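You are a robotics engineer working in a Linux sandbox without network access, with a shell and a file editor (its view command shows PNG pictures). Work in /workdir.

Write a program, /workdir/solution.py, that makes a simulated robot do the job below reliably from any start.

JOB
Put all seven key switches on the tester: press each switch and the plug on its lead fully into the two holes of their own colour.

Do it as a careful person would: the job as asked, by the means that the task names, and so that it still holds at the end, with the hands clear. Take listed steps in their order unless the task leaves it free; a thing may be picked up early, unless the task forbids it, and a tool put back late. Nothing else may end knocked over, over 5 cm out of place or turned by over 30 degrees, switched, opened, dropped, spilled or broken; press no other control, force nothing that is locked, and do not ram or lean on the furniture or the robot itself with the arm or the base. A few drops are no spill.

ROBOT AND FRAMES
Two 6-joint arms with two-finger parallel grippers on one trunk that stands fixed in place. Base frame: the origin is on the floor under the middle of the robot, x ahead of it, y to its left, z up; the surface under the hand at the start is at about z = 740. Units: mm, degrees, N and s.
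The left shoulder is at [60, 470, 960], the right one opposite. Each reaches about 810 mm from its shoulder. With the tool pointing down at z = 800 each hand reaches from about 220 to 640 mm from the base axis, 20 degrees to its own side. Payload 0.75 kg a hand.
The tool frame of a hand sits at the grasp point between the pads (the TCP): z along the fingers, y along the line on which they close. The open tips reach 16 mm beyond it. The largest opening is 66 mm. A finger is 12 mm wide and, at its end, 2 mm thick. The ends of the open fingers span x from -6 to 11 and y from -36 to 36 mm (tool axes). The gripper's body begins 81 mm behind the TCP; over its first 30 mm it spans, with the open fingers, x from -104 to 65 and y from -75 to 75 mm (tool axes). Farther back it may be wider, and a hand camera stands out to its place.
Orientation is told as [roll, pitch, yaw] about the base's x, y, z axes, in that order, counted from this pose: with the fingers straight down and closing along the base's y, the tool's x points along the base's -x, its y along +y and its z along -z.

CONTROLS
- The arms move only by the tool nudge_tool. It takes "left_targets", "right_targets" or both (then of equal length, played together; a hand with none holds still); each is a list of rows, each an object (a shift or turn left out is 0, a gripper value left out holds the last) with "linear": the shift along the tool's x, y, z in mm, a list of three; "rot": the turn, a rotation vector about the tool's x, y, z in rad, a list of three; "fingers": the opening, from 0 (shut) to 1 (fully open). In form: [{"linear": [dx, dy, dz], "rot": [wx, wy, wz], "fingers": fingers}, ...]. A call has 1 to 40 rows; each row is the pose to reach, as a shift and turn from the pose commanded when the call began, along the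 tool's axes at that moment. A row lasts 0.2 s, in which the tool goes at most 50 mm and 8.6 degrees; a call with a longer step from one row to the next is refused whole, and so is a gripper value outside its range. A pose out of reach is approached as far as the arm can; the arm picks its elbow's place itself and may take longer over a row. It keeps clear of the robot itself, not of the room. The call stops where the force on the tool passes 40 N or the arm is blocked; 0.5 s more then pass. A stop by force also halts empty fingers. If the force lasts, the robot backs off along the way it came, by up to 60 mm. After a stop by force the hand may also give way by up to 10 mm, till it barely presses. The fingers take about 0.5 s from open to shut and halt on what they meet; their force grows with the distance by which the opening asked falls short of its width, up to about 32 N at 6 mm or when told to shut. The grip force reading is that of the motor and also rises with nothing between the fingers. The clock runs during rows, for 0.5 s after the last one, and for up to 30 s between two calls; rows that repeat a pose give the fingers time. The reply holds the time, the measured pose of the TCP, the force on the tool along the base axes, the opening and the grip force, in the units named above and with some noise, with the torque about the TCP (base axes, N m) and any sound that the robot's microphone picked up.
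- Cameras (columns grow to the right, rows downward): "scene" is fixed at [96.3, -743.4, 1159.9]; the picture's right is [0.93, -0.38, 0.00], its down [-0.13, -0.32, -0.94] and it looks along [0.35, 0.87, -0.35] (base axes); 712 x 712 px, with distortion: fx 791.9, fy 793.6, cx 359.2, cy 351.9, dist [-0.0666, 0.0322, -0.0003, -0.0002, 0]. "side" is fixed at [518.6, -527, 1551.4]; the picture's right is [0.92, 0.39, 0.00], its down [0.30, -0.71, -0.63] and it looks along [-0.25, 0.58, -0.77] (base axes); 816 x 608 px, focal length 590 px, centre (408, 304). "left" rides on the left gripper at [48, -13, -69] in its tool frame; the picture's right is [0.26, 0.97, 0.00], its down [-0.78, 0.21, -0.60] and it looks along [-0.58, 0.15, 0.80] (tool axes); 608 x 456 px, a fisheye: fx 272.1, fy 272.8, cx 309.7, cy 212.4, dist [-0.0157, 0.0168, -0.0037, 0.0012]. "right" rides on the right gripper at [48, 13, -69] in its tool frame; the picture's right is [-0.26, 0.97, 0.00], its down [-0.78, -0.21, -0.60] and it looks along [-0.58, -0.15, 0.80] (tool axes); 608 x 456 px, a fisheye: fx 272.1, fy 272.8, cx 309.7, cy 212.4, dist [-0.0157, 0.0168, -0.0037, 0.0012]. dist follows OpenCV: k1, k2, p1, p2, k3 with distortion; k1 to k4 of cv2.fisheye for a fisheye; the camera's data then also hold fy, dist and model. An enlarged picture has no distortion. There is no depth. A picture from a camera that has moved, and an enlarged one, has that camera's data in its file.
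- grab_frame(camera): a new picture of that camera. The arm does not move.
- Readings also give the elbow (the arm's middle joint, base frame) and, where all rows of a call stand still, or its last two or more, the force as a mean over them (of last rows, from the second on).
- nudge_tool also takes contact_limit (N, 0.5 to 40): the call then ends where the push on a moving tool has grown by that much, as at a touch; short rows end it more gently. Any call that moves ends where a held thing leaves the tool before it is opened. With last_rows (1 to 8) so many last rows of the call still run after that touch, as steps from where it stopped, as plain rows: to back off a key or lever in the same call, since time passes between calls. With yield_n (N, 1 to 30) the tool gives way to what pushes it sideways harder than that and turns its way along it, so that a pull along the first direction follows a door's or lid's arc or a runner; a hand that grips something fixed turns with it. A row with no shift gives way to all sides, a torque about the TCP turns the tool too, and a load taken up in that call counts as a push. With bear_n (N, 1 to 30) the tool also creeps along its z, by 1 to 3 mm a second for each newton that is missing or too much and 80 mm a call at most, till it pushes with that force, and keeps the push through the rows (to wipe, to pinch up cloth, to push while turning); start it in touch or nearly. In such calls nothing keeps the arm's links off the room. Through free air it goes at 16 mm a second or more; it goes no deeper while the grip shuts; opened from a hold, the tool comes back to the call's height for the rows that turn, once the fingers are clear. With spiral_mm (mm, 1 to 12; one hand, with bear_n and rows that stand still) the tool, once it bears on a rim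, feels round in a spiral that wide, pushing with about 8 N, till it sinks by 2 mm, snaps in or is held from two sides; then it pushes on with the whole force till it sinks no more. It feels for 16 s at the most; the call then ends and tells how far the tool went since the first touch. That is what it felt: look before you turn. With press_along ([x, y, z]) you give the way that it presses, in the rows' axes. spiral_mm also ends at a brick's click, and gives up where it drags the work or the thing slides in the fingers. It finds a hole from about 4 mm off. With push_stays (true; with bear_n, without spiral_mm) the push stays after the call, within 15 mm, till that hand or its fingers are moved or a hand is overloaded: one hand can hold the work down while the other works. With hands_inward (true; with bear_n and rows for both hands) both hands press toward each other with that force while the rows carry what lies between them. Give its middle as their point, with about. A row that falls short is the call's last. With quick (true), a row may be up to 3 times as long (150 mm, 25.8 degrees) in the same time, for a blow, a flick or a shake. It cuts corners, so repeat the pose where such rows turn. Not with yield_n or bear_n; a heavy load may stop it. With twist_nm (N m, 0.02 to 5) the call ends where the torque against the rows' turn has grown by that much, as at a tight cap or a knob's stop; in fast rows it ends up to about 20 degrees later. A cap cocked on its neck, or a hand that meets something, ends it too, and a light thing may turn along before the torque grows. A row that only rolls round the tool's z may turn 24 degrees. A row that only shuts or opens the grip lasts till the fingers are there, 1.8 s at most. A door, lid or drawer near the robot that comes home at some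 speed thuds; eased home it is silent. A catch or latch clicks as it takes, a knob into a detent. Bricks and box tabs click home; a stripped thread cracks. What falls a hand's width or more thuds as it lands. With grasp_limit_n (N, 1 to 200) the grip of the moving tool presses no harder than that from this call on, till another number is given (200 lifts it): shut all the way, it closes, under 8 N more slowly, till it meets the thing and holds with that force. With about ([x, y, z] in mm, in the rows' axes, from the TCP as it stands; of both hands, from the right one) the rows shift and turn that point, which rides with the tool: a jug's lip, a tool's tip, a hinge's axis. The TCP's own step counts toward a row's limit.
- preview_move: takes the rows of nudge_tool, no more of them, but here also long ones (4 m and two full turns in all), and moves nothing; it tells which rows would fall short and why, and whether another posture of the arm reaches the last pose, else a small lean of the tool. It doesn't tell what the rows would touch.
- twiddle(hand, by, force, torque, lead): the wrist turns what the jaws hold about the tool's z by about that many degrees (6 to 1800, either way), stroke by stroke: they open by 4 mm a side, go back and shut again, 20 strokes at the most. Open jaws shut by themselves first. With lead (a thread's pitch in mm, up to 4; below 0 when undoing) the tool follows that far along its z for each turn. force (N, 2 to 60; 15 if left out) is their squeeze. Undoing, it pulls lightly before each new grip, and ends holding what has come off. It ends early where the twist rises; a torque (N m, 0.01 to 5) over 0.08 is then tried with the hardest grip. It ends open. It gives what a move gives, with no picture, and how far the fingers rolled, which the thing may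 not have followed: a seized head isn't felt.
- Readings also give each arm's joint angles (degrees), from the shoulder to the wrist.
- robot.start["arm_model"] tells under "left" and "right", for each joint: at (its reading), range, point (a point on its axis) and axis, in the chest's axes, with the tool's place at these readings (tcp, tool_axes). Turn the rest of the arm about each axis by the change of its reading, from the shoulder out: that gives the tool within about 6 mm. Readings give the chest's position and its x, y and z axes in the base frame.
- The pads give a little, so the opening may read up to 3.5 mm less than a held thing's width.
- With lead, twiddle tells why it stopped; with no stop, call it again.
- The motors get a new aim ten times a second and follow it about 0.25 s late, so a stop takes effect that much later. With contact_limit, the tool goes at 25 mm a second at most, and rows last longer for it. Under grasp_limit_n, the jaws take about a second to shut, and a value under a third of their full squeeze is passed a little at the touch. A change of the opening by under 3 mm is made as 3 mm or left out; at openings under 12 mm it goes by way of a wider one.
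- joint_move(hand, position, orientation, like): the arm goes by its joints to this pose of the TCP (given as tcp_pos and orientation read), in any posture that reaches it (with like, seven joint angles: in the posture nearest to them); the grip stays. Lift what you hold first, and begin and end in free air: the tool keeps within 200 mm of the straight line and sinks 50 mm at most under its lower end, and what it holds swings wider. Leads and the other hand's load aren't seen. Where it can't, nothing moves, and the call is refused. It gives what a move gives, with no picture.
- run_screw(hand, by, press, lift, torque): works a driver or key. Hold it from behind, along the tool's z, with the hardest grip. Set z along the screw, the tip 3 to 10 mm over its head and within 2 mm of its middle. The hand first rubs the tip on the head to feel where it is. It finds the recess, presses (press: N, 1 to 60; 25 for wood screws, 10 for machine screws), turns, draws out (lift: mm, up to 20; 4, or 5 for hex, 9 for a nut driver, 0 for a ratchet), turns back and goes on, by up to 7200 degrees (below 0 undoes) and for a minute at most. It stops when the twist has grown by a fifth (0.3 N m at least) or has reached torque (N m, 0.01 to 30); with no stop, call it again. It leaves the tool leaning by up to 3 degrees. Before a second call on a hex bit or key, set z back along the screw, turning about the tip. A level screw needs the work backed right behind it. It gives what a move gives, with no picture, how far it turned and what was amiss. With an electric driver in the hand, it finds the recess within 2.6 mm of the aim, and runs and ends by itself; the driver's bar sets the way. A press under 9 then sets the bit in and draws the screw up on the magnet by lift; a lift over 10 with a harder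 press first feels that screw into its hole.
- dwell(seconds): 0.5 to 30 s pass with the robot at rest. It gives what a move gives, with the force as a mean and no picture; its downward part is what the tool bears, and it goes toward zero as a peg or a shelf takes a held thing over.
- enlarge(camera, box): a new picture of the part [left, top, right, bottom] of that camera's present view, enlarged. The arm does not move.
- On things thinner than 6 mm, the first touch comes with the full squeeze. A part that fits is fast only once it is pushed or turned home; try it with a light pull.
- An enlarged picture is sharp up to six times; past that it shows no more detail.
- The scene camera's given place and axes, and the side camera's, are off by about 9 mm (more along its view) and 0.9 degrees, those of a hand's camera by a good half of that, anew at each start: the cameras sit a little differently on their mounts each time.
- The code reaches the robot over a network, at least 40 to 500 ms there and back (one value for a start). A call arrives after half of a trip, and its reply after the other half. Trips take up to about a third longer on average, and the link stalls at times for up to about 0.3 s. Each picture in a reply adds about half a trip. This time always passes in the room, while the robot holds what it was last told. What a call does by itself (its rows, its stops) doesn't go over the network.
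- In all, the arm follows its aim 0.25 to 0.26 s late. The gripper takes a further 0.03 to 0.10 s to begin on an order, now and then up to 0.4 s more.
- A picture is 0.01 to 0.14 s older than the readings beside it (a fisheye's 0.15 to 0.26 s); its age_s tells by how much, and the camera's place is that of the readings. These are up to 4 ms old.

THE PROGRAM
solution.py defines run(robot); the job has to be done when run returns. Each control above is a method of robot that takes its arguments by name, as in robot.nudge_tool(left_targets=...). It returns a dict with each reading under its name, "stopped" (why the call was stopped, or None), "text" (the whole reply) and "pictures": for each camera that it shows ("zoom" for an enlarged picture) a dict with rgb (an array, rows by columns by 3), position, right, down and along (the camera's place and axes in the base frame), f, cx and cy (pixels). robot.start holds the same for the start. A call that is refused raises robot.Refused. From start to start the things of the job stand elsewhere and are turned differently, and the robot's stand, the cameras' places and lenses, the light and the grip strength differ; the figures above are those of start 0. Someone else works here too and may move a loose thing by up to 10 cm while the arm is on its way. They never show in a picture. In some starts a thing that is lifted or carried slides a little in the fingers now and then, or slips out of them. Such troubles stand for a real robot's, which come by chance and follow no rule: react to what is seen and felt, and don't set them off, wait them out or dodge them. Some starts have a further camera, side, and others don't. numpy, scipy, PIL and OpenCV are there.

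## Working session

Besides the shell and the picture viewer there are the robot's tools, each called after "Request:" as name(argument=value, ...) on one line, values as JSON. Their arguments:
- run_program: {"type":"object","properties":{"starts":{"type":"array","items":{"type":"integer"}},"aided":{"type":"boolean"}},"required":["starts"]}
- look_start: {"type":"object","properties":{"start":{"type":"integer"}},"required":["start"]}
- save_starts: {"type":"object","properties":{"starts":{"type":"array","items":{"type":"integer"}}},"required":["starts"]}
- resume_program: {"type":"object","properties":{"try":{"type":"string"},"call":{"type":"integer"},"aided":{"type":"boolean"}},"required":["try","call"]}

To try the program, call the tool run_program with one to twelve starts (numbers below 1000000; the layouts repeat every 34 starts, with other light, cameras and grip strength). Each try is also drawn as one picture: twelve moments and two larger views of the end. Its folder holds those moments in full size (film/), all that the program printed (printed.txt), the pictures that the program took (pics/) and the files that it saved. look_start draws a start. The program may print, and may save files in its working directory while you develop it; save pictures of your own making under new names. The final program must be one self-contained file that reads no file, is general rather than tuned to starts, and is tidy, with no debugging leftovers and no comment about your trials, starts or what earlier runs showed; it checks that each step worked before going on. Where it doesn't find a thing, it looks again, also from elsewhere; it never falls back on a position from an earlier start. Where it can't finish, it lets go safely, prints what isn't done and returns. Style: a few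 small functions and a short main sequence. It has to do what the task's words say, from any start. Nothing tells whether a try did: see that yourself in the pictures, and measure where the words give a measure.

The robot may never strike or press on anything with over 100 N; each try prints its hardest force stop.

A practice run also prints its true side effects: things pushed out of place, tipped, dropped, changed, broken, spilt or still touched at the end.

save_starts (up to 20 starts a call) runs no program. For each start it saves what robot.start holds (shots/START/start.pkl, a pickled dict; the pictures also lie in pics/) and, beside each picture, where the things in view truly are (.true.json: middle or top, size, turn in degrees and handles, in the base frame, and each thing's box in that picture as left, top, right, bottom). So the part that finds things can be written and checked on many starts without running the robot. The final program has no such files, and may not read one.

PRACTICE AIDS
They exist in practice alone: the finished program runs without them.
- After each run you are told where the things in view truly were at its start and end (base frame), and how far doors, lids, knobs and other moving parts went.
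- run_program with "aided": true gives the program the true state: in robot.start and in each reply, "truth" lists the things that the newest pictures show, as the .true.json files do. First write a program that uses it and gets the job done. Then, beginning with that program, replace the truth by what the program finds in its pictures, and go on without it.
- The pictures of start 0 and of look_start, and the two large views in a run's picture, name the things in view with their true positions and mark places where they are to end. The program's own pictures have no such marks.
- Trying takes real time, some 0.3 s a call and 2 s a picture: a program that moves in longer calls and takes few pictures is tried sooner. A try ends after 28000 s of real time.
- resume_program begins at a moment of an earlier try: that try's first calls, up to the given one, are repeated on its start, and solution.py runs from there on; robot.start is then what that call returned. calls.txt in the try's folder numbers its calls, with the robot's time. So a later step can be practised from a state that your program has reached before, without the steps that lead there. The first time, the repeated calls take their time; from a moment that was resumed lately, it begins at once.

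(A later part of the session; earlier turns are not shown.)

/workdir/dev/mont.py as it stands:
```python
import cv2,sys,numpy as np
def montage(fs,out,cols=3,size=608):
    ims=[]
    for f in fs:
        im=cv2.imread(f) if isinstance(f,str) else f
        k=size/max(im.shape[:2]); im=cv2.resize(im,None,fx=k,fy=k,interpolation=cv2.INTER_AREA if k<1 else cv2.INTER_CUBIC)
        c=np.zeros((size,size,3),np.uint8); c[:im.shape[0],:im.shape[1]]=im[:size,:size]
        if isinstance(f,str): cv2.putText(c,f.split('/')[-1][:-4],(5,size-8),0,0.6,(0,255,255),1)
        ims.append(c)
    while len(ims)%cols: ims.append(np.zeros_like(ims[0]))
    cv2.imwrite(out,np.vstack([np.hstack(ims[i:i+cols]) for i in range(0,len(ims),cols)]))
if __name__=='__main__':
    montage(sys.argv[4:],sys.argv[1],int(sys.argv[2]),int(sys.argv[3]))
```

```bash
cd /workdir; cat src/g_job.py
```

```text
# ---------------------------------------------------------------- looking

def block(frame, xs, ys, zs):
    return apply(frame, [(x, y, z) for x in xs for y in ys for z in zs])


def level(frame):
    return flat(*frame[:3, 3], heading(frame))


def lookout(arm, back, out, height, pitch):
    """A hand's pose over the table: so far before the tester's face and so far out to the arm's own side."""
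    tester, y = arm.known.tester(), out * np.sign(arm.chain.points[1, 1])
    x = tester[0, 3] - (y - tester[1, 3]) * tester[1, 0] - back
    return shift(x, y, TABLE + height) @ hand(0, pitch)


def find_tester(arm):
    """Search the table for the tester, from one place after another."""
    grid = np.array([(x, y, yaw) for x in range(340, 660, 8) for y in range(-260, 260, 10) for yaw in range(-18, 19, 3)])
    poses = shift(z=TABLE + HOLE_HEIGHT) @ from_twist(np.insert(grid, [2, 2, 2], 0, axis=1))

    def sighted():
        fit = arm.sight_tester(view, 120)
        return fit.agree > .45 and fit.agree * fit.count > 120

    for out, pitch in ((130, 38), (200, 45), (130, 30)):
        arm.follow(shift(300, out * np.sign(arm.chain.points[1, 1]), 1030) @ hand(0, pitch), opening=OPEN)
        view = arm.look(block(shift(0, arm.tool()[1, 3], TABLE), (400, 600), (-300, 300), (0, 70)))
        if arm.known.cover[0, 0] < 100 and sighted():
            return
        arm.known.state[:3] = grid[tester_score(view, inv(arm.camera()) @ poses).argmax()]
        arm.known.loosen(slice(0, 3), (30, 30, 5))
        if sighted():
            return
    raise Trouble('the tester was not found')


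def fit_part(arm, view, colour, kind, prior, spread):
    """Fit a part near its expected pose; the result is in base axes."""
    camera = arm.camera()
    start = inv(camera) @ prior

    def outline(frame):
        return restricted(part_outline(view, frame, colour, kind), lambda points: arm.in_sight(apply(camera @ frame, points)))

    rough = search(lambda poses: part_score(view, poses, colour, kind), start, spread, 6, 200)[0]
    fit = max((refine(view, first, start, spread, outline, (10, 6, 3, 3)) for first in (start, rough)),
              key=lambda f: f.agree)
    return fit._replace(pose=camera @ fit.pose)


def spot_parts(arm, region, colours):
    """Candidates (colour, kind, score, pose) for the parts that lie in this region of the table."""
    view, known = arm.look(region), arm.known
    saved = known.state.copy(), known.cover.copy()
    arm.sight_tester(view, 25)
    camera = arm.camera()
    xs, ys = (np.arange(low - 20, high + 20, 2) for low, high in zip(region.min(0)[:2], region.max(0)[:2]))
    ground = np.dstack(np.meshgrid(xs, ys, TABLE + 9.))
    boxes = [(TESTER_BOX, known.tester())] + [(SHAPES[key[1]].box, known.seat(*key)) for key in known.seated]
    free = ~np.any([behind_box(*box, ground, camera[:3, 3], 4) for box in boxes], 0)
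    if known.table is not None:
        known.state, known.cover = saved
    return [(colour, *found) for colour in colours for found in lying_parts(view, camera, colour, ground, free)]


def choose_parts(candidates, wanted):
    """The likeliest poses of the wanted parts.  The white ones come last, since other switches have pale noses."""
    parts, missing = {}, (.85, None)
    for colour in sorted(STATIONS, key='white'.__eq__):
        noses = np.vstack([np.zeros(3), *(block(frame, (0, 15, 30), (0,), (0,)) for (_, kind), frame in parts.items()
                                          if colour == 'white' and kind == 'switch')])
        switches, plugs = ([missing] + [found[2:] for found in candidates if found[:2] == (colour, kind) in wanted
                                        and norm(noses - found[3][:3, 3], axis=1).min() > 14] for kind in SHAPES)
        pairs = [(a, b) for a in switches for b in plugs if a is missing or b is missing or norm((a[1] - b[1])[:3, 3]) > 14]
        best = max(pairs, key=lambda pair: pair[0][0] + pair[1][0])
        parts.update({(colour, kind): found[1] for kind, found in zip(SHAPES, best) if found is not missing})
    return parts


def survey(arms):
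    """Where the loose parts lie.  Where one is missing, the arms look again from other places."""
    wanted = PARTS - set(arms[0].known.seated)
    candidates, parts = [], {}
    for ahead, aside, height in ((0, 0, 320), (70, 40, 280), (-30, -40, 260)):
        for arm in arms:
            for back, out, depth in ((230, 140, 10), (170, 400, 110)):
                target = lookout(arm, back - ahead, out + aside, height, 12)
                arm.follow(target, opening=OPEN, pace=35)
                region = block(shift(target[0, 3] + back, target[1, 3], TABLE), (-290, depth), (-165, 165), (0,))
                candidates += spot_parts(arm, region, {colour for colour, _ in wanted})
        parts = choose_parts(candidates, wanted)
        if set(parts) == wanted:
            break
    return parts


# ---------------------------------------------------------------- planning

PITCHES, ROLLS = np.arange(-20, 41, 5), np.arange(-25, 26, 5)
MATE = {'switch': 'plug', 'plug': 'switch'}
MATE_SIDE = {'switch': -1, 'plug': 1}
Move = namedtuple('Move', 'cost arm colour kind pitch roll place')


def grasp(kind, pitch):
    """The tool, in a lying part's frame, with the fingertips just over the table."""
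    rotation = hand(0, pitch)
    lowest = apply(rotation, [FINGER['heel'], FINGER['toe']])[:, 2].min()
    height = {'switch': 2.5, 'plug': 1.2}[kind] - SHAPES[kind].half[2] - lowest
    middle = rotation[:3, :3] @ [3.3, 0, 0]
    ahead = middle[0] + (height + middle[2]) * np.tan(np.radians(pitch))
    return shift({'switch': -1, 'plug': -4}[kind] - ahead, 0, height) @ rotation


def jaws(kind):
    return 2 * SHAPES[kind].half[1] + 16


def hand_points(opening):
    """Points on the fingers' edges and on the gripper's underside, in tool axes."""
    edges = [along(at[tip], at[root], 7, 0) for at in (finger(-1, opening), finger(1, opening))
             for tip, root in (('outer toe', 'outer front'), ('outer heel', 'outer back'))]
    return np.vstack(edges + [block(np.eye(4), np.linspace(-104, 65, 7), (-75, 0, 75), (-81,))])


def clearance(known, points):
    """How far points in the tester's frame are from the tester, and from the seated parts or the room under them."""
    ys = np.arange(-400., 400)
    aside = np.min([np.abs(ys - STATIONS[colour] - HOLE_SIDE[kind]) - SHAPES[kind].half[1]
                    for colour, kind in known.seated] + [0 * ys + 99], 0)
    parts = np.max([np.interp(points[..., 1], ys, aside), -40 - points[..., 0], points[..., 2] - 10], 0)
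    return np.minimum(np.maximum(TESTER_BOX[0] - points, points - TESTER_BOX[1]).max(-1), parts)


def effort(arm, kind, frames):
    """How hard it is to hold a part in each of these frames at each pitch; over 1 cannot be done."""
    tools = frames[..., None, :, :] @ np.array([grasp(kind, pitch) for pitch in PITCHES])
    room = clearance(arm.known, apply(inv(arm.known.tester()) @ tools, hand_points(jaws(kind)))).min(-1)
    return np.maximum(arm.strain(tools), (7 - room) / 6).clip(min=0)


def seating(arm, colour, kind):
    """For each pitch, the effort of holding a part in its seat, and the best roll."""
    frames = arm.known.seat(colour, kind) @ turn_each('x', ROLLS)
    efforts = effort(arm, kind, frames) + 2 * (PITCHES < 5)
    best = (efforts + .012 * np.abs(ROLLS)[:, None]).argmin(0)
    return efforts[best, np.arange(len(PITCHES))], ROLLS[best]


def direct_move(arms, colour, kind, frame):
    """The easiest way to take a part from where it lies to its seat."""
    moves = []
    for arm in arms:
        efforts, rolls = seating(arm, colour, kind)
        costs = np.maximum(efforts, effort(arm, kind, level(frame))) + arm.shunned[colour, kind]
        moves += [Move(cost, arm, colour, kind, pitch, roll, None) for cost, pitch, roll in zip(costs, PITCHES, rolls)]
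    return min(moves, key=lambda move: move.cost + .008 * abs(move.pitch - 22))


def footprint(ends):
    """Points (x, y) along a switch, its lead and its plug, given one or both of the ends' poses by kind."""
    kind, first = next(iter(ends.items()))
    second = ends.get(MATE[kind], first @ shift(y=52 * MATE_SIDE[kind]))
    corners = np.vstack([block(first, (-20, -125), (0,), (0,)), block(second, (-125, -20), (0,), (0,))])
    share = np.linspace(0, 1, 15)[:, None]
    lead = np.hstack([(1 - share) ** 3, 3 * share * (1 - share) ** 2, 3 * share ** 2 * (1 - share), share ** 3]) @ corners
    bodies = [block(frame, np.linspace(-10, SHAPES[name].tip, 5), (0,), (0,))
              for name, frame in ((kind, first), (MATE[kind], second))]
    return np.vstack([lead, *bodies])[:, :2]


def footprints(parts):
    return {colour: footprint({kind: frame for (c, kind), frame in parts.items() if c == colour})
            for colour in {colour for colour, _ in parts}}


def lane(known, colour):
    """Points (x, y) over the piece of table on which a station's plug and lead come to lie."""
    return block(known.seat(colour, 'switch'), np.linspace(-110, 20, 10), np.linspace(-85, 0, 7), (0,))[:, :2]


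def gap(points, others):
    """For each set of points, how near it comes to the others."""
    return cKDTree(others).query(points, distance_upper_bound=80)[0].min(-1).clip(max=80)


def places(known, kind):
    """Poses in which a part can be laid on the table with its lead and mate, and their footprints."""
    grid = [(x, y, TABLE + SHAPES[kind].half[2], 0, 0, yaw) for x in np.arange(known.table[0, 0] + 60, 620, 20)
            for y in np.arange(*known.table[:, 1], 20) for yaw in range(-40, 41, 20)]
    frames = from_twist(grid)
    points = apply(frames, np.pad(footprint({kind: np.eye(4)}), ((0, 0), (0, 1))))
    local = apply(inv(known.tester()), points)
    fits = ((points[..., :2] > known.table[0]) & (points[..., :2] < known.table[1])).all((1, 2))
    fits &= ((local[..., 0] < -25) | (np.abs(local[..., 1]) > 350)).all(1) & (local[..., 0] < 90).all(1)
    return frames[fits], points[fits, :, :2]


def side_move(arms, parts, colour, reserved, depth=0):
    """The best way to lay a set down off the reserved points, or first to shift a set that is in the way."""
    known, prints = arms[0].known, footprints(parts)
    earlier = [other for other in list(STATIONS)[:list(STATIONS).index(colour)] if other in prints]
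    fixed = np.vstack([reserved, *footprints({key: known.seat(*key) for key in known.seated}).values()])
    best = Move(np.inf, *[None] * 6), None
    for kind in [kind for kind in SHAPES if (colour, kind) in parts]:
        frames, points = places(known, kind)
        efforts = {arm: effort(arm, kind, frames) for arm in arms}
        onward = np.min([np.maximum(efforts[arm], seating(arm, colour, kind)[0]).min(1) for arm in arms], 0)
        gaps = np.array([gap(points, prints[other]) for other in prints if other != colour] + [gap(points, fixed)])
        costs = 3 * (gaps[:-1] < 28).sum(0) + 100 * (gaps[-1] < 28) + .6 * ramp(-gaps.min(0), -55, -28)
        costs += np.where(onward > .95, 1.5 if earlier else 10, .4 * onward) + 1.5 * (kind == 'plug')
        costs += np.any([gap(points, lane(known, other)) < 22 for other in earlier], 0)
        costs += .6 * bool(earlier) * ramp(-np.abs(points[..., 1]).min(1), -140, -70) + .3 * np.abs(frames[:, 1, 0])
        for arm in arms:
            hard = np.maximum(efforts[arm], effort(arm, kind, level(parts[colour, kind])))
            total = costs[:, None] + np.where(hard > 1, 100 * hard, .5 * hard) + .004 * np.abs(PITCHES - 20)
            total += 3 * arm.shunned[colour, kind]
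            spot, pitch = np.unravel_index(total.argmin(), total.shape)
            if total.min() < best[0].cost:
                best = Move(total.min(), arm, colour, kind, PITCHES[pitch], 0, frames[spot]), points[spot]
    if best[0].cost > 100:
        raise Trouble(f'there is no way to shift the {colour} set')
    blocking = [other for other in prints if other != colour and gap(best[1], prints[other]) < 28]
    if blocking and depth < 3:
        return side_move(arms, parts, blocking[0], np.vstack([reserved, best[1]]), depth + 1)
    return best[0]


def table_bounds(known, parts):
    """Corners (x, y) of a piece of the table that is sure to be there, judged by what stands on it."""
    points = np.vstack([*footprints(parts).values(), block(known.tester(), (0,), (-310, 310), (0,))[:, :2]])
    return np.array([points.min(0) - (5, 110), points.max(0) + 110])


def next_move(arms, parts):
    """The stations are filled from left to right, since a plug comes to lie to the right of its switch."""
    colour = next(colour for colour in STATIONS if any(colour == key[0] for key in parts))
    for kind in SHAPES:
        if (colour, MATE[kind]) in arms[0].known.seated:
            return direct_move(arms, colour, kind, parts[colour, kind])
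    reserved, prints = lane(arms[0].known, colour), footprints(parts)
    for other in prints:
        if other != colour and gap(reserved, prints[other]) < 22:
            return side_move(arms, parts, other, reserved)
    if (colour, 'switch') in parts:
        move = direct_move(arms, colour, 'switch', parts[colour, 'switch'])
        if move.cost < 1:
            return move
    return side_move(arms, parts, colour, np.zeros((1, 2)))


# ---------------------------------------------------------------- handling

def pick(move, frame):
    """Take a part off the table."""
    arm, colour, kind = move.arm, move.colour, move.kind
    hold, shape, spread = grasp(kind, move.pitch), SHAPES[kind], (6, 6, 3, 12, 8, 8)
    route = [shift(z=130) @ level(frame) @ hold]
    for height in (60, 24):
        arm.follow(*route, shift(z=height) @ level(frame) @ hold, opening=jaws(kind))
        view = arm.look(block(frame, (-26, shape.tip + 8), (-20, 20), (-12, 14)))
        fit = fit_part(arm, view, colour, kind, frame, spread)
        if fit.agree < .5:
            raise Trouble(f'the {colour} {kind} is not where it was')
        frame, route, spread = fit.pose, [], (3, 3, 2, 8, 5, 4)
    take(move, level(frame))


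def take(move, frame):
    """Come down on a part whose pose is known, and grip it."""
    arm, hold = move.arm, grasp(move.kind, move.pitch)
    arm.follow(shift(z=5) @ frame @ hold)
    for _ in range(4):
        arm.follow(frame @ hold)
        if norm((arm.tool() - frame @ hold)[:3, 3]) < 1.5:
            break
    held = shift(*(inv(arm.tool()) @ frame)[:3, 3] * [1, 0, 1]) @ pose(inv(hold)[:3, :3])
    arm.grip(0)
    if not -4 < arm.opening - 2 * SHAPES[move.kind].half[1] < 1:
        let_go(arm)
        raise Trouble(f'the {move.colour} {move.kind} was not gripped')
    arm.kind, arm.held = move.kind, held


def aloft(arm, frame):
    """The tool's pose for a part carried high: nose up where that helps the arm to reach."""
    tools = frame @ turn_each('y', (0, -10, -20, -30)) @ inv(arm.held)
    return arm.drawn_in(tools[np.argmin(np.maximum(norm(arm.wrist(tools), axis=1), 560))], 580)


def carry(arm, end, roll):
    """Lift the held part till its mate hangs free, and come down so that the mate lies down beside it."""
    def over(frame, steps, roll):
        base = flat(*frame[:2, 3], TABLE, heading(frame))
        return [aloft(arm, base @ shift(x, y * MATE_SIDE[arm.kind], z) @ turn('x', roll)) for x, y, z in steps]

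    lift, aside = over(arm.tool() @ arm.held, [(0, 15, 110), (25, 30, 190), (10, 30, 290)], 0), 28 + .9 * roll
    arm.follow(shift(z=35) @ arm.tool(), *lift, pace=20)
    arm.follow(*over(end, [(20, aside, 290), (52, aside, 270), (52, aside, 255)], roll), pace=20)
    arm.follow(*over(end, [(52, aside, 205), (0, .4 * aside, 145), (-10, 0, 75), (0, 0, end[2, 3] - TABLE + 6)], roll), pace=12)


def let_go(arm):
    """Unload the arm, open the fingers a little and rise."""
    arm.ease()
    arm.grip(min(arm.opening + 12, OPEN))
    arm.held = None
    arm.follow(shift(-4, 0, 30) @ arm.tool(), shift(-10, 0, 90) @ arm.tool(), pace=15)


def lay_down(arm, frame):
    for _ in range(2):
        arm.follow(frame @ inv(arm.held), pace=5)
    let_go(arm)


def hole(move):
    """The mouth of the move's hole."""
    return move.arm.known.seat(move.colour, move.kind) @ shift(SHAPES[move.kind].seat)


def entering(move, depth, side=0., height=0.):
    """The part's pose with its tip so deep in the hole, and so far off its axis."""
    return hole(move) @ shift(depth - SHAPES[move.kind].tip, side, height) @ turn('x', move.roll)


def tip(move):
    """The held part's tip: its depth in the hole, and how far it is off the axis."""
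    return (inv(hole(move)) @ move.arm.tool() @ move.arm.held @ shift(SHAPES[move.kind].tip))[:3, 3]


def in_hole(move, depth):
    return tip(move)[0] > depth and norm(tip(move)[1:]) < 1.8


def sight_station(move):
    """Look at the station with the open hand, from a little above where it works."""
    arm = move.arm
    target = shift(-15, 0, 85) @ entering(move, 10) @ grasp(move.kind, move.pitch)
    arm.follow(*[shift(z=60) @ target] * int(norm((target - arm.tool())[:3, 3]) > 80), target, opening=OPEN, pace=35)
    view = arm.look(block(hole(move), (-45, 25), (-100, 100), (-30, 36)))
    if arm.sight_tester(view).agree < .45:
        raise Trouble('the tester is not where it was')
    return view


def sight_held(move, spread):
    """Look at the held part and the tester together."""
    arm, frame = move.arm, move.arm.tool() @ move.arm.held
    view = arm.look(np.vstack([block(hole(move), (0,), (-70, 70), (-30, 40)), block(frame, (-22, 12), (-14, 14), (-14, 14))]))
    fit = fit_part(arm, view, move.colour, move.kind, frame, spread)
    if fit.agree < .5:
        raise Trouble(f'the {move.colour} {move.kind} is not seen in the fingers')
    arm.held = inv(arm.tool()) @ fit.pose
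    fit = arm.sight_tester(view)
    if fit.agree < .25 and fit.count > 50:
        raise Trouble('the tester is not where it was')


def press_home(move):
    """Press the held part along its hole, harder and harder; tells whether it went home."""
    arm, length = move.arm, SHAPES[move.kind].tip - SHAPES[move.kind].seat
    for force in (6, 11, 16, 20, 24, 28):
        if not in_hole(move, 1.8) or tip(move)[0] > length + 5 or norm(arm.force) > 33:
            break
        arm.press(entering(move, min(tip(move)[0] + 3, length)) @ inv(arm.held), (arm.tool() @ arm.held)[:3, 3],
                  force * hole(move)[:3, 0])
        if arm.snapped:
            return True
    return in_hole(move, length - 1.5) and norm(arm.force) > 18


def insert(move):
    """Feel the held part into its hole and press it home."""
    arm, bias = move.arm, np.zeros(2)

    def go(depth, side, height, pace=25):
        arm.follow(entering(move, depth, side, height) @ inv(arm.held), pace=pace)

    for attempt in range(16):
        for depth, height, spread in ((-13, 3, (3, .7, 3, 1.5, 8, 2)), (-5, 0, (1.5, .5, 1.5, .7, 4, .7))):
            go(depth, bias[0], bias[1] + height)
            if attempt % 4 == 0:
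                sight_held(move, spread)
        go(1.5, *bias, 1.5)
        bias = np.clip(bias - .35 * tip(move)[1:], -3, 3)
        for depth, least in ((4, -1.5), (7, .8)):
            if in_hole(move, least):
                go(depth, *bias, 1)
        if press_home(move):
            return
        go(-8, 0, 0 if in_hole(move, 1) else 4, 3)
    raise Trouble(f'the {move.colour} {move.kind} did not go in')


def shortfall(move, view):
    """How far a seated part stands out of its seat in this picture; None where it is not there."""
    home = move.arm.known.seat(move.colour, move.kind) @ turn('x', move.roll)
    fit = fit_part(move.arm, view, move.colour, move.kind, home, (2.5, .2, .2, 8, .7, .7))
    return -(inv(home) @ fit.pose)[0, 3] if fit.agree > .35 else None


def check(move):
    """Look at a seated part; press it in again if it stands out, and forget it if it is gone."""
    short = shortfall(move, sight_station(move))
    if short is None:
        del move.arm.known.seated[move.colour, move.kind]
        raise Trouble(f'the {move.colour} {move.kind} is not in its hole')


def perform(move, frame):
    """Take a part from where it lies and press it home, or lay it down elsewhere."""
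    arm, key = move.arm, (move.colour, move.kind)
    arm.shunned[key] += .2 * ramp(-np.abs(PITCHES - move.pitch), -25, 0)
    if move.place is None:
        sight_station(move)
    pick(move, frame)
    end = entering(move, -13) if move.place is None else move.place
    if (move.colour, MATE[move.kind]) in arm.known.seated:
        arm.follow(shift(-5, 0, 30) @ arm.tool(), shift(-12, 0, 6) @ end @ inv(arm.held), pace=12)
    else:
        carry(arm, end, move.roll)
    if move.place is None:
        insert(move)
        arm.known.seated[key] = move
        let_go(arm)
        check(move)
    else:
        lay_down(arm, end)
    del arm.shunned[key]


def withdraw(arm):
    rest = lookout(arm, 170, 400, 320, 12)
    if norm((rest - arm.tool())[:3, 3]) > 40:
        arm.follow(shift(z=max(0, 930 - arm.tool()[2, 3])) @ arm.tool(), rest, opening=OPEN, pace=35)


def clear_hand(arm):
    """Set down whatever the hand still holds, away from the tester, and withdraw."""
    if arm.held is not None and arm.opening > 6:
        tester, shape = arm.known.tester(), SHAPES[arm.kind]
        away = shift(*tester[:3, 0] * min(0, -25 - (inv(tester) @ arm.tool() @ arm.held)[0, 3] - shape.tip))
        arm.ease()
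        arm.follow(away @ arm.tool(), pace=5)
        frame = arm.tool() @ arm.held
        lay_down(arm, flat(*frame[:2, 3], TABLE + shape.half[2] + 1, heading(frame)))
    arm.held = None
    withdraw(arm)


# ---------------------------------------------------------------- the job

def step(arms, afresh):
    """Clear the hands, look at the table and make one move; tells whether there was one to make."""
    known = arms[0].known
    for arm in arms:
        clear_hand(arm)
    for arm in arms if afresh else ():
        find_tester(arm)
        withdraw(arm)
    parts = survey(arms)
    if parts:
        known.table = table_bounds(known, parts) if known.table is None else known.table
        move = next_move(arms, parts)
        perform(move, parts[move.colour, move.kind])
    return bool(parts)


def run(robot):
    known, afresh = Knowledge(), True
    arms = [Arm(robot, side, known) for side in ('left', 'right')]
    for _ in range(45):
        try:
            if not step(arms, afresh):
                break
            afresh = False
        except (Trouble, robot.Refused) as trouble:
            print(trouble)
            afresh = True
    print('not done:', sorted(PARTS - set(known.seated)))
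```

```bash
cd /workdir; cat dev/log.py dev/hooks.py dev/brief.sh dev/seg.sh dev/sub.py dev/build.py; ls runs/027_start5 | head -80; du -sh runs
```

```text
# ================= logging hooks
import sys as _sys, builtins as _bi
VERBOSE = False
_LOG = open('log.txt', 'w')
_ROBOT = [None]; _ARMS = []
def L(*a):
    _bi.print(*a, file=_LOG); _LOG.flush()
def print(*a):
    _bi.print(*a); L('PRINT', *a)
_CALLS = [0]
class _Wrap:
    def __init__(s, r): s._r = r
    def __getattr__(s, n):
        v = getattr(s._r, n)
        if n in ('start', 'Refused'): return v
        def call(*a, **k):
            _CALLS[0] += 1
            rep = v(*a, **k)
            _NOW[0] = rep.get('time_s', _NOW[0])
            txt = rep.get('text', '')
            for line in txt.split('\n'):
                if 'heard' in line or 'out of reach' in line or (rep.get('stopped') and 'stopped' in line.lower()): L('      ~', _CALLS[0], line[:200])
            return rep
        return call
_NOW = [0.]
def _P(f): return '(%.0f %.0f %.0f | %.0f)' % (*f[:3, 3], heading(f))
def _wrap(name, before=None, after=None):
    f = globals()[name]
    def g(*a, **k):
        if before: before(*a, **k)
        r = f(*a, **k)
        if after: after(r, *a, **k)
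        return r
    globals()[name] = g
def _T(): return '[c%d t%.0f f%d]' % (_CALLS[0], _NOW[0], _N[0])
def _goal(m): return m.arm.known.seat(m.colour, m.kind) if m.place is None else m.place
def _mv(m, arms, parts):
    L(_T(), 'MOVE', m.arm.side, m.colour, m.kind, 'p%d cost %.2f' % (m.pitch, m.cost), _P(parts[m.colour, m.kind]), 'HOME' if m.place is None else 'to', _P(_goal(m)), 'roll %.0f' % m.roll)
    _pk.dump(dict(parts=parts, seated=set(arms[0].known.seated), state=arms[0].known.state, table=arms[0].known.table), open('plan_%03d.pkl' % _CALLS[0], 'wb'))
_wrap('next_move', after=_mv)
_wrap('survey', after=lambda r, arms, *a: L(_T(), 'survey', len(r), 'missing', sorted(PARTS - set(r) - set(arms[0].known.seated)), 'tester', arms[0].known.state[:3]))
_wrap('fit_part', after=lambda r, arm, view, colour, kind, prior, spread: L('    fit_part f%d' % view.n, 'agree %.2f' % r.agree, to_twist(inv(prior) @ r.pose)))
_wrap('take', after=lambda r, m, frame: L(_T(), '  picked; opening', m.arm.opening, 'off', (grasp(m.kind, m.pitch) @ m.arm.held)[:3, 3], 'force', m.arm.force))
_wrap('carry', after=lambda r, arm, *a: L(_T(), '  carried; opening', arm.opening))
_wrap('insert', after=lambda r, m: L(_T(), '  inserted; snapped', m.arm.snapped))
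_wrap('shortfall', after=lambda r, m, *a: L(_T(), '  shortfall', m.colour, m.kind, r if r is None else '%.2f' % r))
_wrap('let_go', after=lambda r, arm: L(_T(), '  let go'))
for _n in ('follow', 'press'):
    def _mk(n):
        f = getattr(Arm, n)
        def g(self, *a, **k):
            fr = _sys._getframe(1); name = fr.f_code.co_name
            try: return f(self, *a, **k)
            finally:
                if name in ('go', 'press_home'):
                    L('      c%d' % _CALLS[0], n, 'tip', tip(fr.f_locals['move']), 'F', self.force, 'op', self.opening)
        setattr(Arm, n, g)
    _mk(_n)
_run = run
def run(robot):
    _ROBOT[0] = _Wrap(robot)
    try: _run(_ROBOT[0])
    except Exception:
        import traceback; L(traceback.format_exc()); raise
    L(_T(), 'END')
_SIGHTS = []
_learn = Knowledge.learn
def _l(self, predict, fit):
    arm = _sys._getframe(1).f_locals['self']
    before = predict(self.state)
    _learn(self, predict, fit)
    _SIGHTS.append(dict(side=arm.side, joints=arm.joints.copy(), pose=fit.pose, cover=fit.cover, agree=fit.agree, count=fit.count, mount=arm.mount, nominal=arm.nominal, chain=arm.chain.__dict__, load=arm.held is not None, prior=before, caller=_sys._getframe(2).f_code.co_name, call=_CALLS[0]))
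    _pk.dump(_SIGHTS, open('sights.pkl', 'wb'))
    if _sys._getframe(2).f_code.co_name in ('sight_held', 'sight_station'): L('    sight f%d' % _N[0], 'agree %.2f n %d' % (fit.agree, fit.count), 'tool moved', (inv(predict(self.state)) @ inv(arm.mount) - inv(before) @ inv(arm.mount))[:3, 3])
Knowledge.learn = _l


# ================= development hooks
import pickle as _pk, time as _tm
np.set_printoptions(precision=2, suppress=True, linewidth=200)
_N = [0]
_refine = refine
def _draw(view, fit, outline, tag):
    im = getattr(view, 'im', None)
    if im is None:
        im = view.im = np.ascontiguousarray(view.rgb[:, :, ::-1].astype(np.uint8)); _N[0] += 1; view.n = _N[0]
    for p, _, _, _ in outline:
        for u in view.project(apply(fit.pose, p)):
            if view.inside(u): cv2.circle(im, tuple(np.round(u * 16).astype(int).tolist()), 14, (255, 0, 255), -1, cv2.LINE_AA, 4)
    view.rows = getattr(view, 'rows', 0) + 1
    cv2.putText(im, '%s %.2f %d' % (tag, fit.agree, fit.count), (4, 14 * view.rows), 0, .45, (0, 255, 255))
    cv2.imwrite('fit_%03d.jpg' % view.n, im)
def refine(view, start, prior, spread, outline, reaches):
    import sys
    fit = _refine(view, start, prior, spread, outline, reaches)
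    tag = sys._getframe(1).f_code.co_name
    _draw(view, fit, outline(fit.pose), tag)
    if VERBOSE: print('   fit', view.n, tag, 'agree %.2f n %d' % (fit.agree, fit.count), 'cam move', to_twist(prior @ inv(fit.pose)), 'model move', to_twist(inv(prior) @ fit.pose))
    return fit
VERBOSE = True
def peek(robot, p, half, cam='scene'):
    c = robot.start['pictures'][cam] if cam in robot.start.get('pictures', {}) else dict(position=np.array([96.3, -743.4, 1159.9]), right=[.9267, -.3759, 0], down=[-.1302, -.3211, -.9381], along=[.3526, .8693, -.3465], f=791.9, cx=359.2, cy=351.9)
    q = np.array([c['right'], c['down'], c['along']]) @ (np.array(p) - c['position'])
    u = q[:2] / q[2] * c['f'] + [c['cx'], c['cy']]; h = half * c['f'] / q[2]
    b = np.clip([u[0] - h, u[1] - h, u[0] + h, u[1] + h], 0, 712 if cam == 'scene' else 608)
    im = robot.enlarge(camera=cam, box=[int(x) for x in b])['pictures']['zoom']['rgb']
    _N[0] += 1; cv2.imwrite('fit_%03d.jpg' % _N[0], im[:, :, ::-1])
_send = Arm.send
_read = Arm.read
SENDLOG = False
def _r(self, reply):
    self.reply = reply; _read(self, reply)
Arm.read = _r
#!/bin/bash
# brief log of a try
grep -v "^      c\|fit_part\|  sight \|snapped True\|let go\|carried\|picked\|heard: snap\|missing \[\]" $1/log.txt | sed 's/ \+/ /g; s/the commanded pose.*//' | cut -c1-150
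#!/bin/bash
# seg.sh dir pattern [n]: the log of the n-th move matching the pattern
awk -v pat="$2" -v n="${3:-1}" '/MOVE/{on=($0 ~ pat) && (++k==n)} on{print}' $1/log.txt | sed 's/ \+/ /g; s/\[ /[/g; s/the commanded pose.*//' | cut -c1-140
def sub(p,a,b,n=1):
    p='/workdir/src/'+p
    t=open(p).read(); assert t.count(a)==n,(p,a,t.count(a)); open(p,'w').write(t.replace(a,b))
def cut(p,a,b,new):
    p='/workdir/src/'+p
    t=open(p).read(); i=t.index(a); j=t.index(b,i) if b else len(t); open(p,'w').write(t[:i]+new+t[j:])
import sys,glob
t=''.join(open(f).read() for f in sorted(glob.glob('/workdir/src/*.py')))
for f in sys.argv[1:]: t+=open(f).read()
open('/workdir/solution.py','w').write(t)
compile(t,'solution.py','exec')
calls.txt
film
film.png
fit_001.jpg
fit_002.jpg
fit_003.jpg
fit_004.jpg
fit_005.jpg
fit_006.jpg
fit_007.jpg
fit_008.jpg
fit_009.jpg
fit_010.jpg
fit_011.jpg
fit_012.jpg
fit_013.jpg
fit_014.jpg
fit_015.jpg
fit_016.jpg
fit_017.jpg
fit_018.jpg
fit_019.jpg
fit_020.jpg
fit_021.jpg
fit_022.jpg
fit_023.jpg
fit_024.jpg
fit_025.jpg
fit_026.jpg
fit_027.jpg
fit_028.jpg
fit_029.jpg
fit_030.jpg
fit_031.jpg
fit_032.jpg
fit_033.jpg
fit_034.jpg
fit_035.jpg
fit_036.jpg
fit_037.jpg
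fit_038.jpg
fit_039.jpg
fit_040.jpg
fit_041.jpg
fit_042.jpg
fit_043.jpg
fit_044.jpg
fit_045.jpg
fit_046.jpg
fit_047.jpg
fit_048.jpg
fit_049.jpg
fit_050.jpg
fit_051.jpg
fit_052.jpg
fit_053.jpg
fit_054.jpg
fit_055.jpg
fit_056.jpg
fit_057.jpg
fit_058.jpg
fit_059.jpg
fit_060.jpg
fit_061.jpg
fit_062.jpg
fit_063.jpg
fit_064.jpg
fit_065.jpg
fit_066.jpg
fit_067.jpg
fit_068.jpg
fit_069.jpg
fit_070.jpg
fit_071.jpg
fit_072.jpg
fit_073.jpg
fit_074.jpg
fit_075.jpg
fit_076.jpg
fit_077.jpg
1.7G	runs
```

```bash
cd /workdir; bash dev/brief.sh 027_start5 2>&1 | head -70 | cut -c1-220
```

```text
grep: 027_start5/log.txt: No such file or directory
```

```bash
cd /workdir; bash dev/brief.sh runs/027_start5 2>&1 | head -75 | cut -c1-170; for r in 6 8 9; do echo == $r; grep -c MOVE runs/027_start$r/log.txt; grep "PRINT\|END" runs/027_start$r/log.txt; grep shortfall runs/027_start$r/log.txt | awk '{printf "%s ", $NF}'; echo; done
```

```text
[c18 t40 f8] MOVE left orange switch p-10 cost 0.45 (277 312 750 | -6) to (281 466 750 | 0) roll 0
[c42 t95 f14] MOVE left white switch p-5 cost 1.30 (355 367 750 | 16) to (341 146 750 | 20) roll 0
[c66 t152 f20] MOVE left red switch p10 cost 0.19 (295 8 750 | 1) HOME (413 338 777 | -2) roll 5
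[c96 t217 f26] shortfall red switch -0.17
[c105 t235 f30] MOVE left red plug p10 cost 0.36 (395 274 747 | -19) HOME (422 298 777 | -2) roll 0
[c129 t278 f36] shortfall red plug 0.11
[c138 t296 f40] MOVE left purple plug p5 cost 3.06 (300 162 747 | 23) to (481 426 746 | 0) roll 0
[c162 t356 f46] MOVE left white switch p20 cost 0.00 (340 141 750 | 20) HOME (410 253 777 | -1) roll 10
[c194 t423 f52] shortfall white switch -0.10
[c203 t442 f56] MOVE left white plug p10 cost 0.39 (391 205 747 | -7) HOME (420 213 777 | -1) roll 0
[c228 t486 f62] shortfall white plug 0.05
[c237 t504 f66] MOVE right yellow switch p15 cost 0.48 (359 59 750 | 18) to (441 -414 750 | 0) roll 0
[c261 t567 f72] MOVE right green switch p20 cost 0.17 (326 -95 750 | 9) to (321 -14 750 | 0) roll 0
[c287 t627 f78] MOVE left green switch p25 cost 0.28 (316 -13 750 | -3) HOME (408 169 777 | -1) roll 5
[c314 t684 f84] shortfall green switch 0.21
[c323 t703 f88] MOVE left green plug p15 cost 0.02 (394 104 746 | -23) HOME (418 128 777 | -1) roll 5
[c348 t748 f94] shortfall green plug -0.03
[c357 t767 f98] MOVE left orange switch p5 cost 0.80 (283 464 750 | -6) HOME (406 84 777 | -1) roll -5
[c385 t831 f104] shortfall orange switch 0.14
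[c394 t850 f108] MOVE left orange plug p25 cost 0.19 (402 34 747 | -8) HOME (416 44 777 | -1) roll 0
[c429 t915 f114] shortfall orange plug -0.06
[c438 t935 f118] MOVE right blue switch p5 cost 0.40 (327 -311 750 | 29) HOME (404 0 777 | -1) roll 25
[c480 t1027 f124] shortfall blue switch 0.15
[c489 t1046 f128] MOVE right blue plug p20 cost 0.25 (378 -66 747 | -31) HOME (413 -40 777 | -2) roll 10
[c515 t1094 f134] shortfall blue plug -0.15
[c524 t1113 f138] MOVE right yellow plug p0 cost 1.61 (426 -455 747 | 14) to (341 -154 746 | 0) roll 0
[c548 t1173 f144] MOVE right yellow switch p5 cost 0.06 (333 -134 750 | 65) HOME (399 -83 777 | -3) roll 5
PRINT the yellow switch is not where it was
[c567 t1218 f152] MOVE right yellow switch p10 cost 0.25 (333 -134 750 | 69) HOME (399 -83 777 | -2) roll 5
PRINT the yellow switch is not where it was
[c586 t1263 f160] MOVE right yellow switch p5 cost 0.42 (332 -132 750 | 55) HOME (399 -83 777 | -2) roll 5
PRINT the yellow switch is not where it was
[c605 t1307 f168] MOVE right yellow switch p10 cost 0.64 (332 -131 750 | 51) HOME (399 -82 777 | -2) roll 5
PRINT the yellow switch is not where it was
[c624 t1352 f176] MOVE right yellow switch p5 cost 0.79 (332 -131 750 | 52) HOME (398 -82 777 | -2) roll 5
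PRINT the yellow switch is not where it was
[c643 t1396 f184] MOVE right yellow switch p10 cost 0.99 (333 -132 750 | 61) HOME (399 -81 777 | -2) roll 5
PRINT the yellow switch is not where it was
[c662 t1441 f192] MOVE right yellow switch p-10 cost 1.20 (332 -132 750 | 62) to (301 -134 750 | 0) roll 0
PRINT the yellow switch is not where it was
[c679 t1482 f199] MOVE right yellow plug p10 cost 1.58 (362 -146 747 | 18) to (341 -154 746 | 0) roll 0
PRINT the yellow plug is not where it was
[c696 t1522 f206] MOVE right yellow switch p-10 cost 1.80 (332 -131 750 | 52) to (301 -134 750 | 0) roll 0
PRINT the yellow switch is not where it was
[c713 t1562 f213] MOVE right yellow plug p-10 cost 1.83 (363 -146 747 | 17) to (341 -154 746 | 0) roll 0
PRINT the yellow plug is not where it was
[c730 t1602 f220] MOVE right yellow plug p35 cost 1.82 (362 -146 746 | 16) to (341 -154 746 | 0) roll 0
PRINT the yellow plug is not where it was
[c747 t1643 f227] MOVE right yellow switch p25 cost 1.57 (332 -132 750 | 66) to (301 -134 750 | 0) roll 0
PRINT the yellow switch is not where it was
[c764 t1684 f234] MOVE right yellow switch p25 cost 2.16 (333 -132 750 | 67) to (301 -134 750 | 0) roll 0
PRINT the yellow switch is not where it was
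[c781 t1724 f241] MOVE right yellow plug p15 cost 2.27 (362 -146 746 | 18) to (341 -154 746 | 0) roll 0
PRINT the yellow plug is not where it was
[c798 t1764 f248] MOVE right yellow switch p-10 cost 2.40 (333 -133 750 | 64) to (301 -134 750 | 0) roll 0
PRINT the yellow switch is not where it was
[c815 t1805 f255] MOVE right yellow plug p40 cost 2.36 (362 -146 746 | 16) to (341 -154 746 | 0) roll 0
PRINT the yellow plug is not where it was
[c832 t1845 f262] MOVE right yellow plug p-10 cost 2.43 (363 -146 747 | 17) to (341 -154 746 | 0) roll 0
PRINT the yellow plug is not where it was
[c849 t1885 f269] MOVE right yellow plug p15 cost 2.86 (363 -146 747 | 17) to (341 -154 746 | 0) roll 0
PRINT the yellow plug is not where it was
[c866 t1925 f276] MOVE right yellow switch p25 cost 2.77 (333 -132 750 | 65) to (301 -134 750 | 0) roll 0
PRINT the yellow switch is not where it was
[c883 t1966 f283] MOVE right yellow plug p40 cost 2.95 (362 -146 747 | 15) to (341 -154 746 | 0) roll 0
PRINT the yellow plug is not where it was
[c900 t2006 f290] MOVE right yellow switch p-10 cost 3.00 (332 -131 750 | 50) to (301 -134 750 | 0) roll 0
PRINT the yellow switch is not where it was
[c917 t2046 f297] MOVE right yellow plug p-10 cost 3.03 (362 -146 747 | 17) to (341 -154 746 | 0) roll 0
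PRINT the yellow plug is not where it was
[c934 t2086 f304] MOVE right yellow switch p-20 cost 1.74 (326 -143 750 | 163) to (421 -334 750 | 0) roll 0
PRINT the yellow switch is not where it was
[c951 t2135 f311] MOVE right yellow plug p15 cost 3.46 (363 -146 746 | 17) to (341 -154 746 | 0) roll 0
PRINT the yellow plug is not where it was
[c976 t2189 f322] MOVE right yellow switch p-20 cost 2.23 (332 -133 750 | 145) to (421 -334 750 | 0) roll 0
== 6
19
PRINT not done: []
[c668 t1290 f180] END
-0.06 -0.13 -0.14 0.03 -0.06 -0.01 -0.26 -0.17 -0.15 -0.04 -0.03 0.03 -0.15 0.00 
== 8
17
PRINT not done: []
[c597 t1168 f166] END
-0.25 0.45 -0.22 -0.21 0.16 -0.31 -0.33 0.64 0.88 0.58 0.59 -0.00 -0.03 0.11 
== 9
18
PRINT not done: []
[c616 t1138 f172] END
0.16 0.31 0.05 -0.08 0.50 -0.42 -0.26 0.21 0.29 -0.21 0.04 0.85 -0.11 0.19 
```

```bash
cd /workdir; bash dev/seg.sh runs/027_start5 "yellow plug p0" | head -30; bash dev/seg.sh runs/027_start5 "yellow switch p5" | head; cd runs/027_start5; python3 ../../dev/mont.py /workdir/tmp/m.png 3 500 fit_139.jpg fit_140.jpg fit_143.jpg fit_144.jpg fit_146.jpg fit_154.jpg
```

```text
[c524 t1113 f138] MOVE right yellow plug p0 cost 1.61 (426 -455 747 | 14) to (341 -154 746 | 0) roll 0
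 fit_part f139 agree 0.79 [5.23 0.7 4.34 0.68 -0.64 -5.22]
 fit_part f140 agree 0.77 [-0.62 -0.69 0.57 -0.21 -0.1 -0.11]
[c531 t1127 f140] picked; opening 11.8 off [0.83 0. -0.09] force [1.1 0. -0.1]
[c534 t1143 f140] carried; opening 11.8
[c539 t1155 f140] let go
[c548 t1173 f144] survey 4 missing [] tester [430.32 63.6 -2.5 ]
[c548 t1173 f144] MOVE right yellow switch p5 cost 0.06 (333 -134 750 | 65) HOME (399 -83 777 | -3) roll 5
 sight f145 agree 0.98 n 207 tool moved [-0.42 -1.39 -0.71]
 fit_part f146 agree 0.42 [-2.6 0.43 4.81 -0.4 -7.78 -5.02]
PRINT the yellow switch is not where it was
[c567 t1218 f152] survey 4 missing [] tester [429.45 63.67 -2.26]
```

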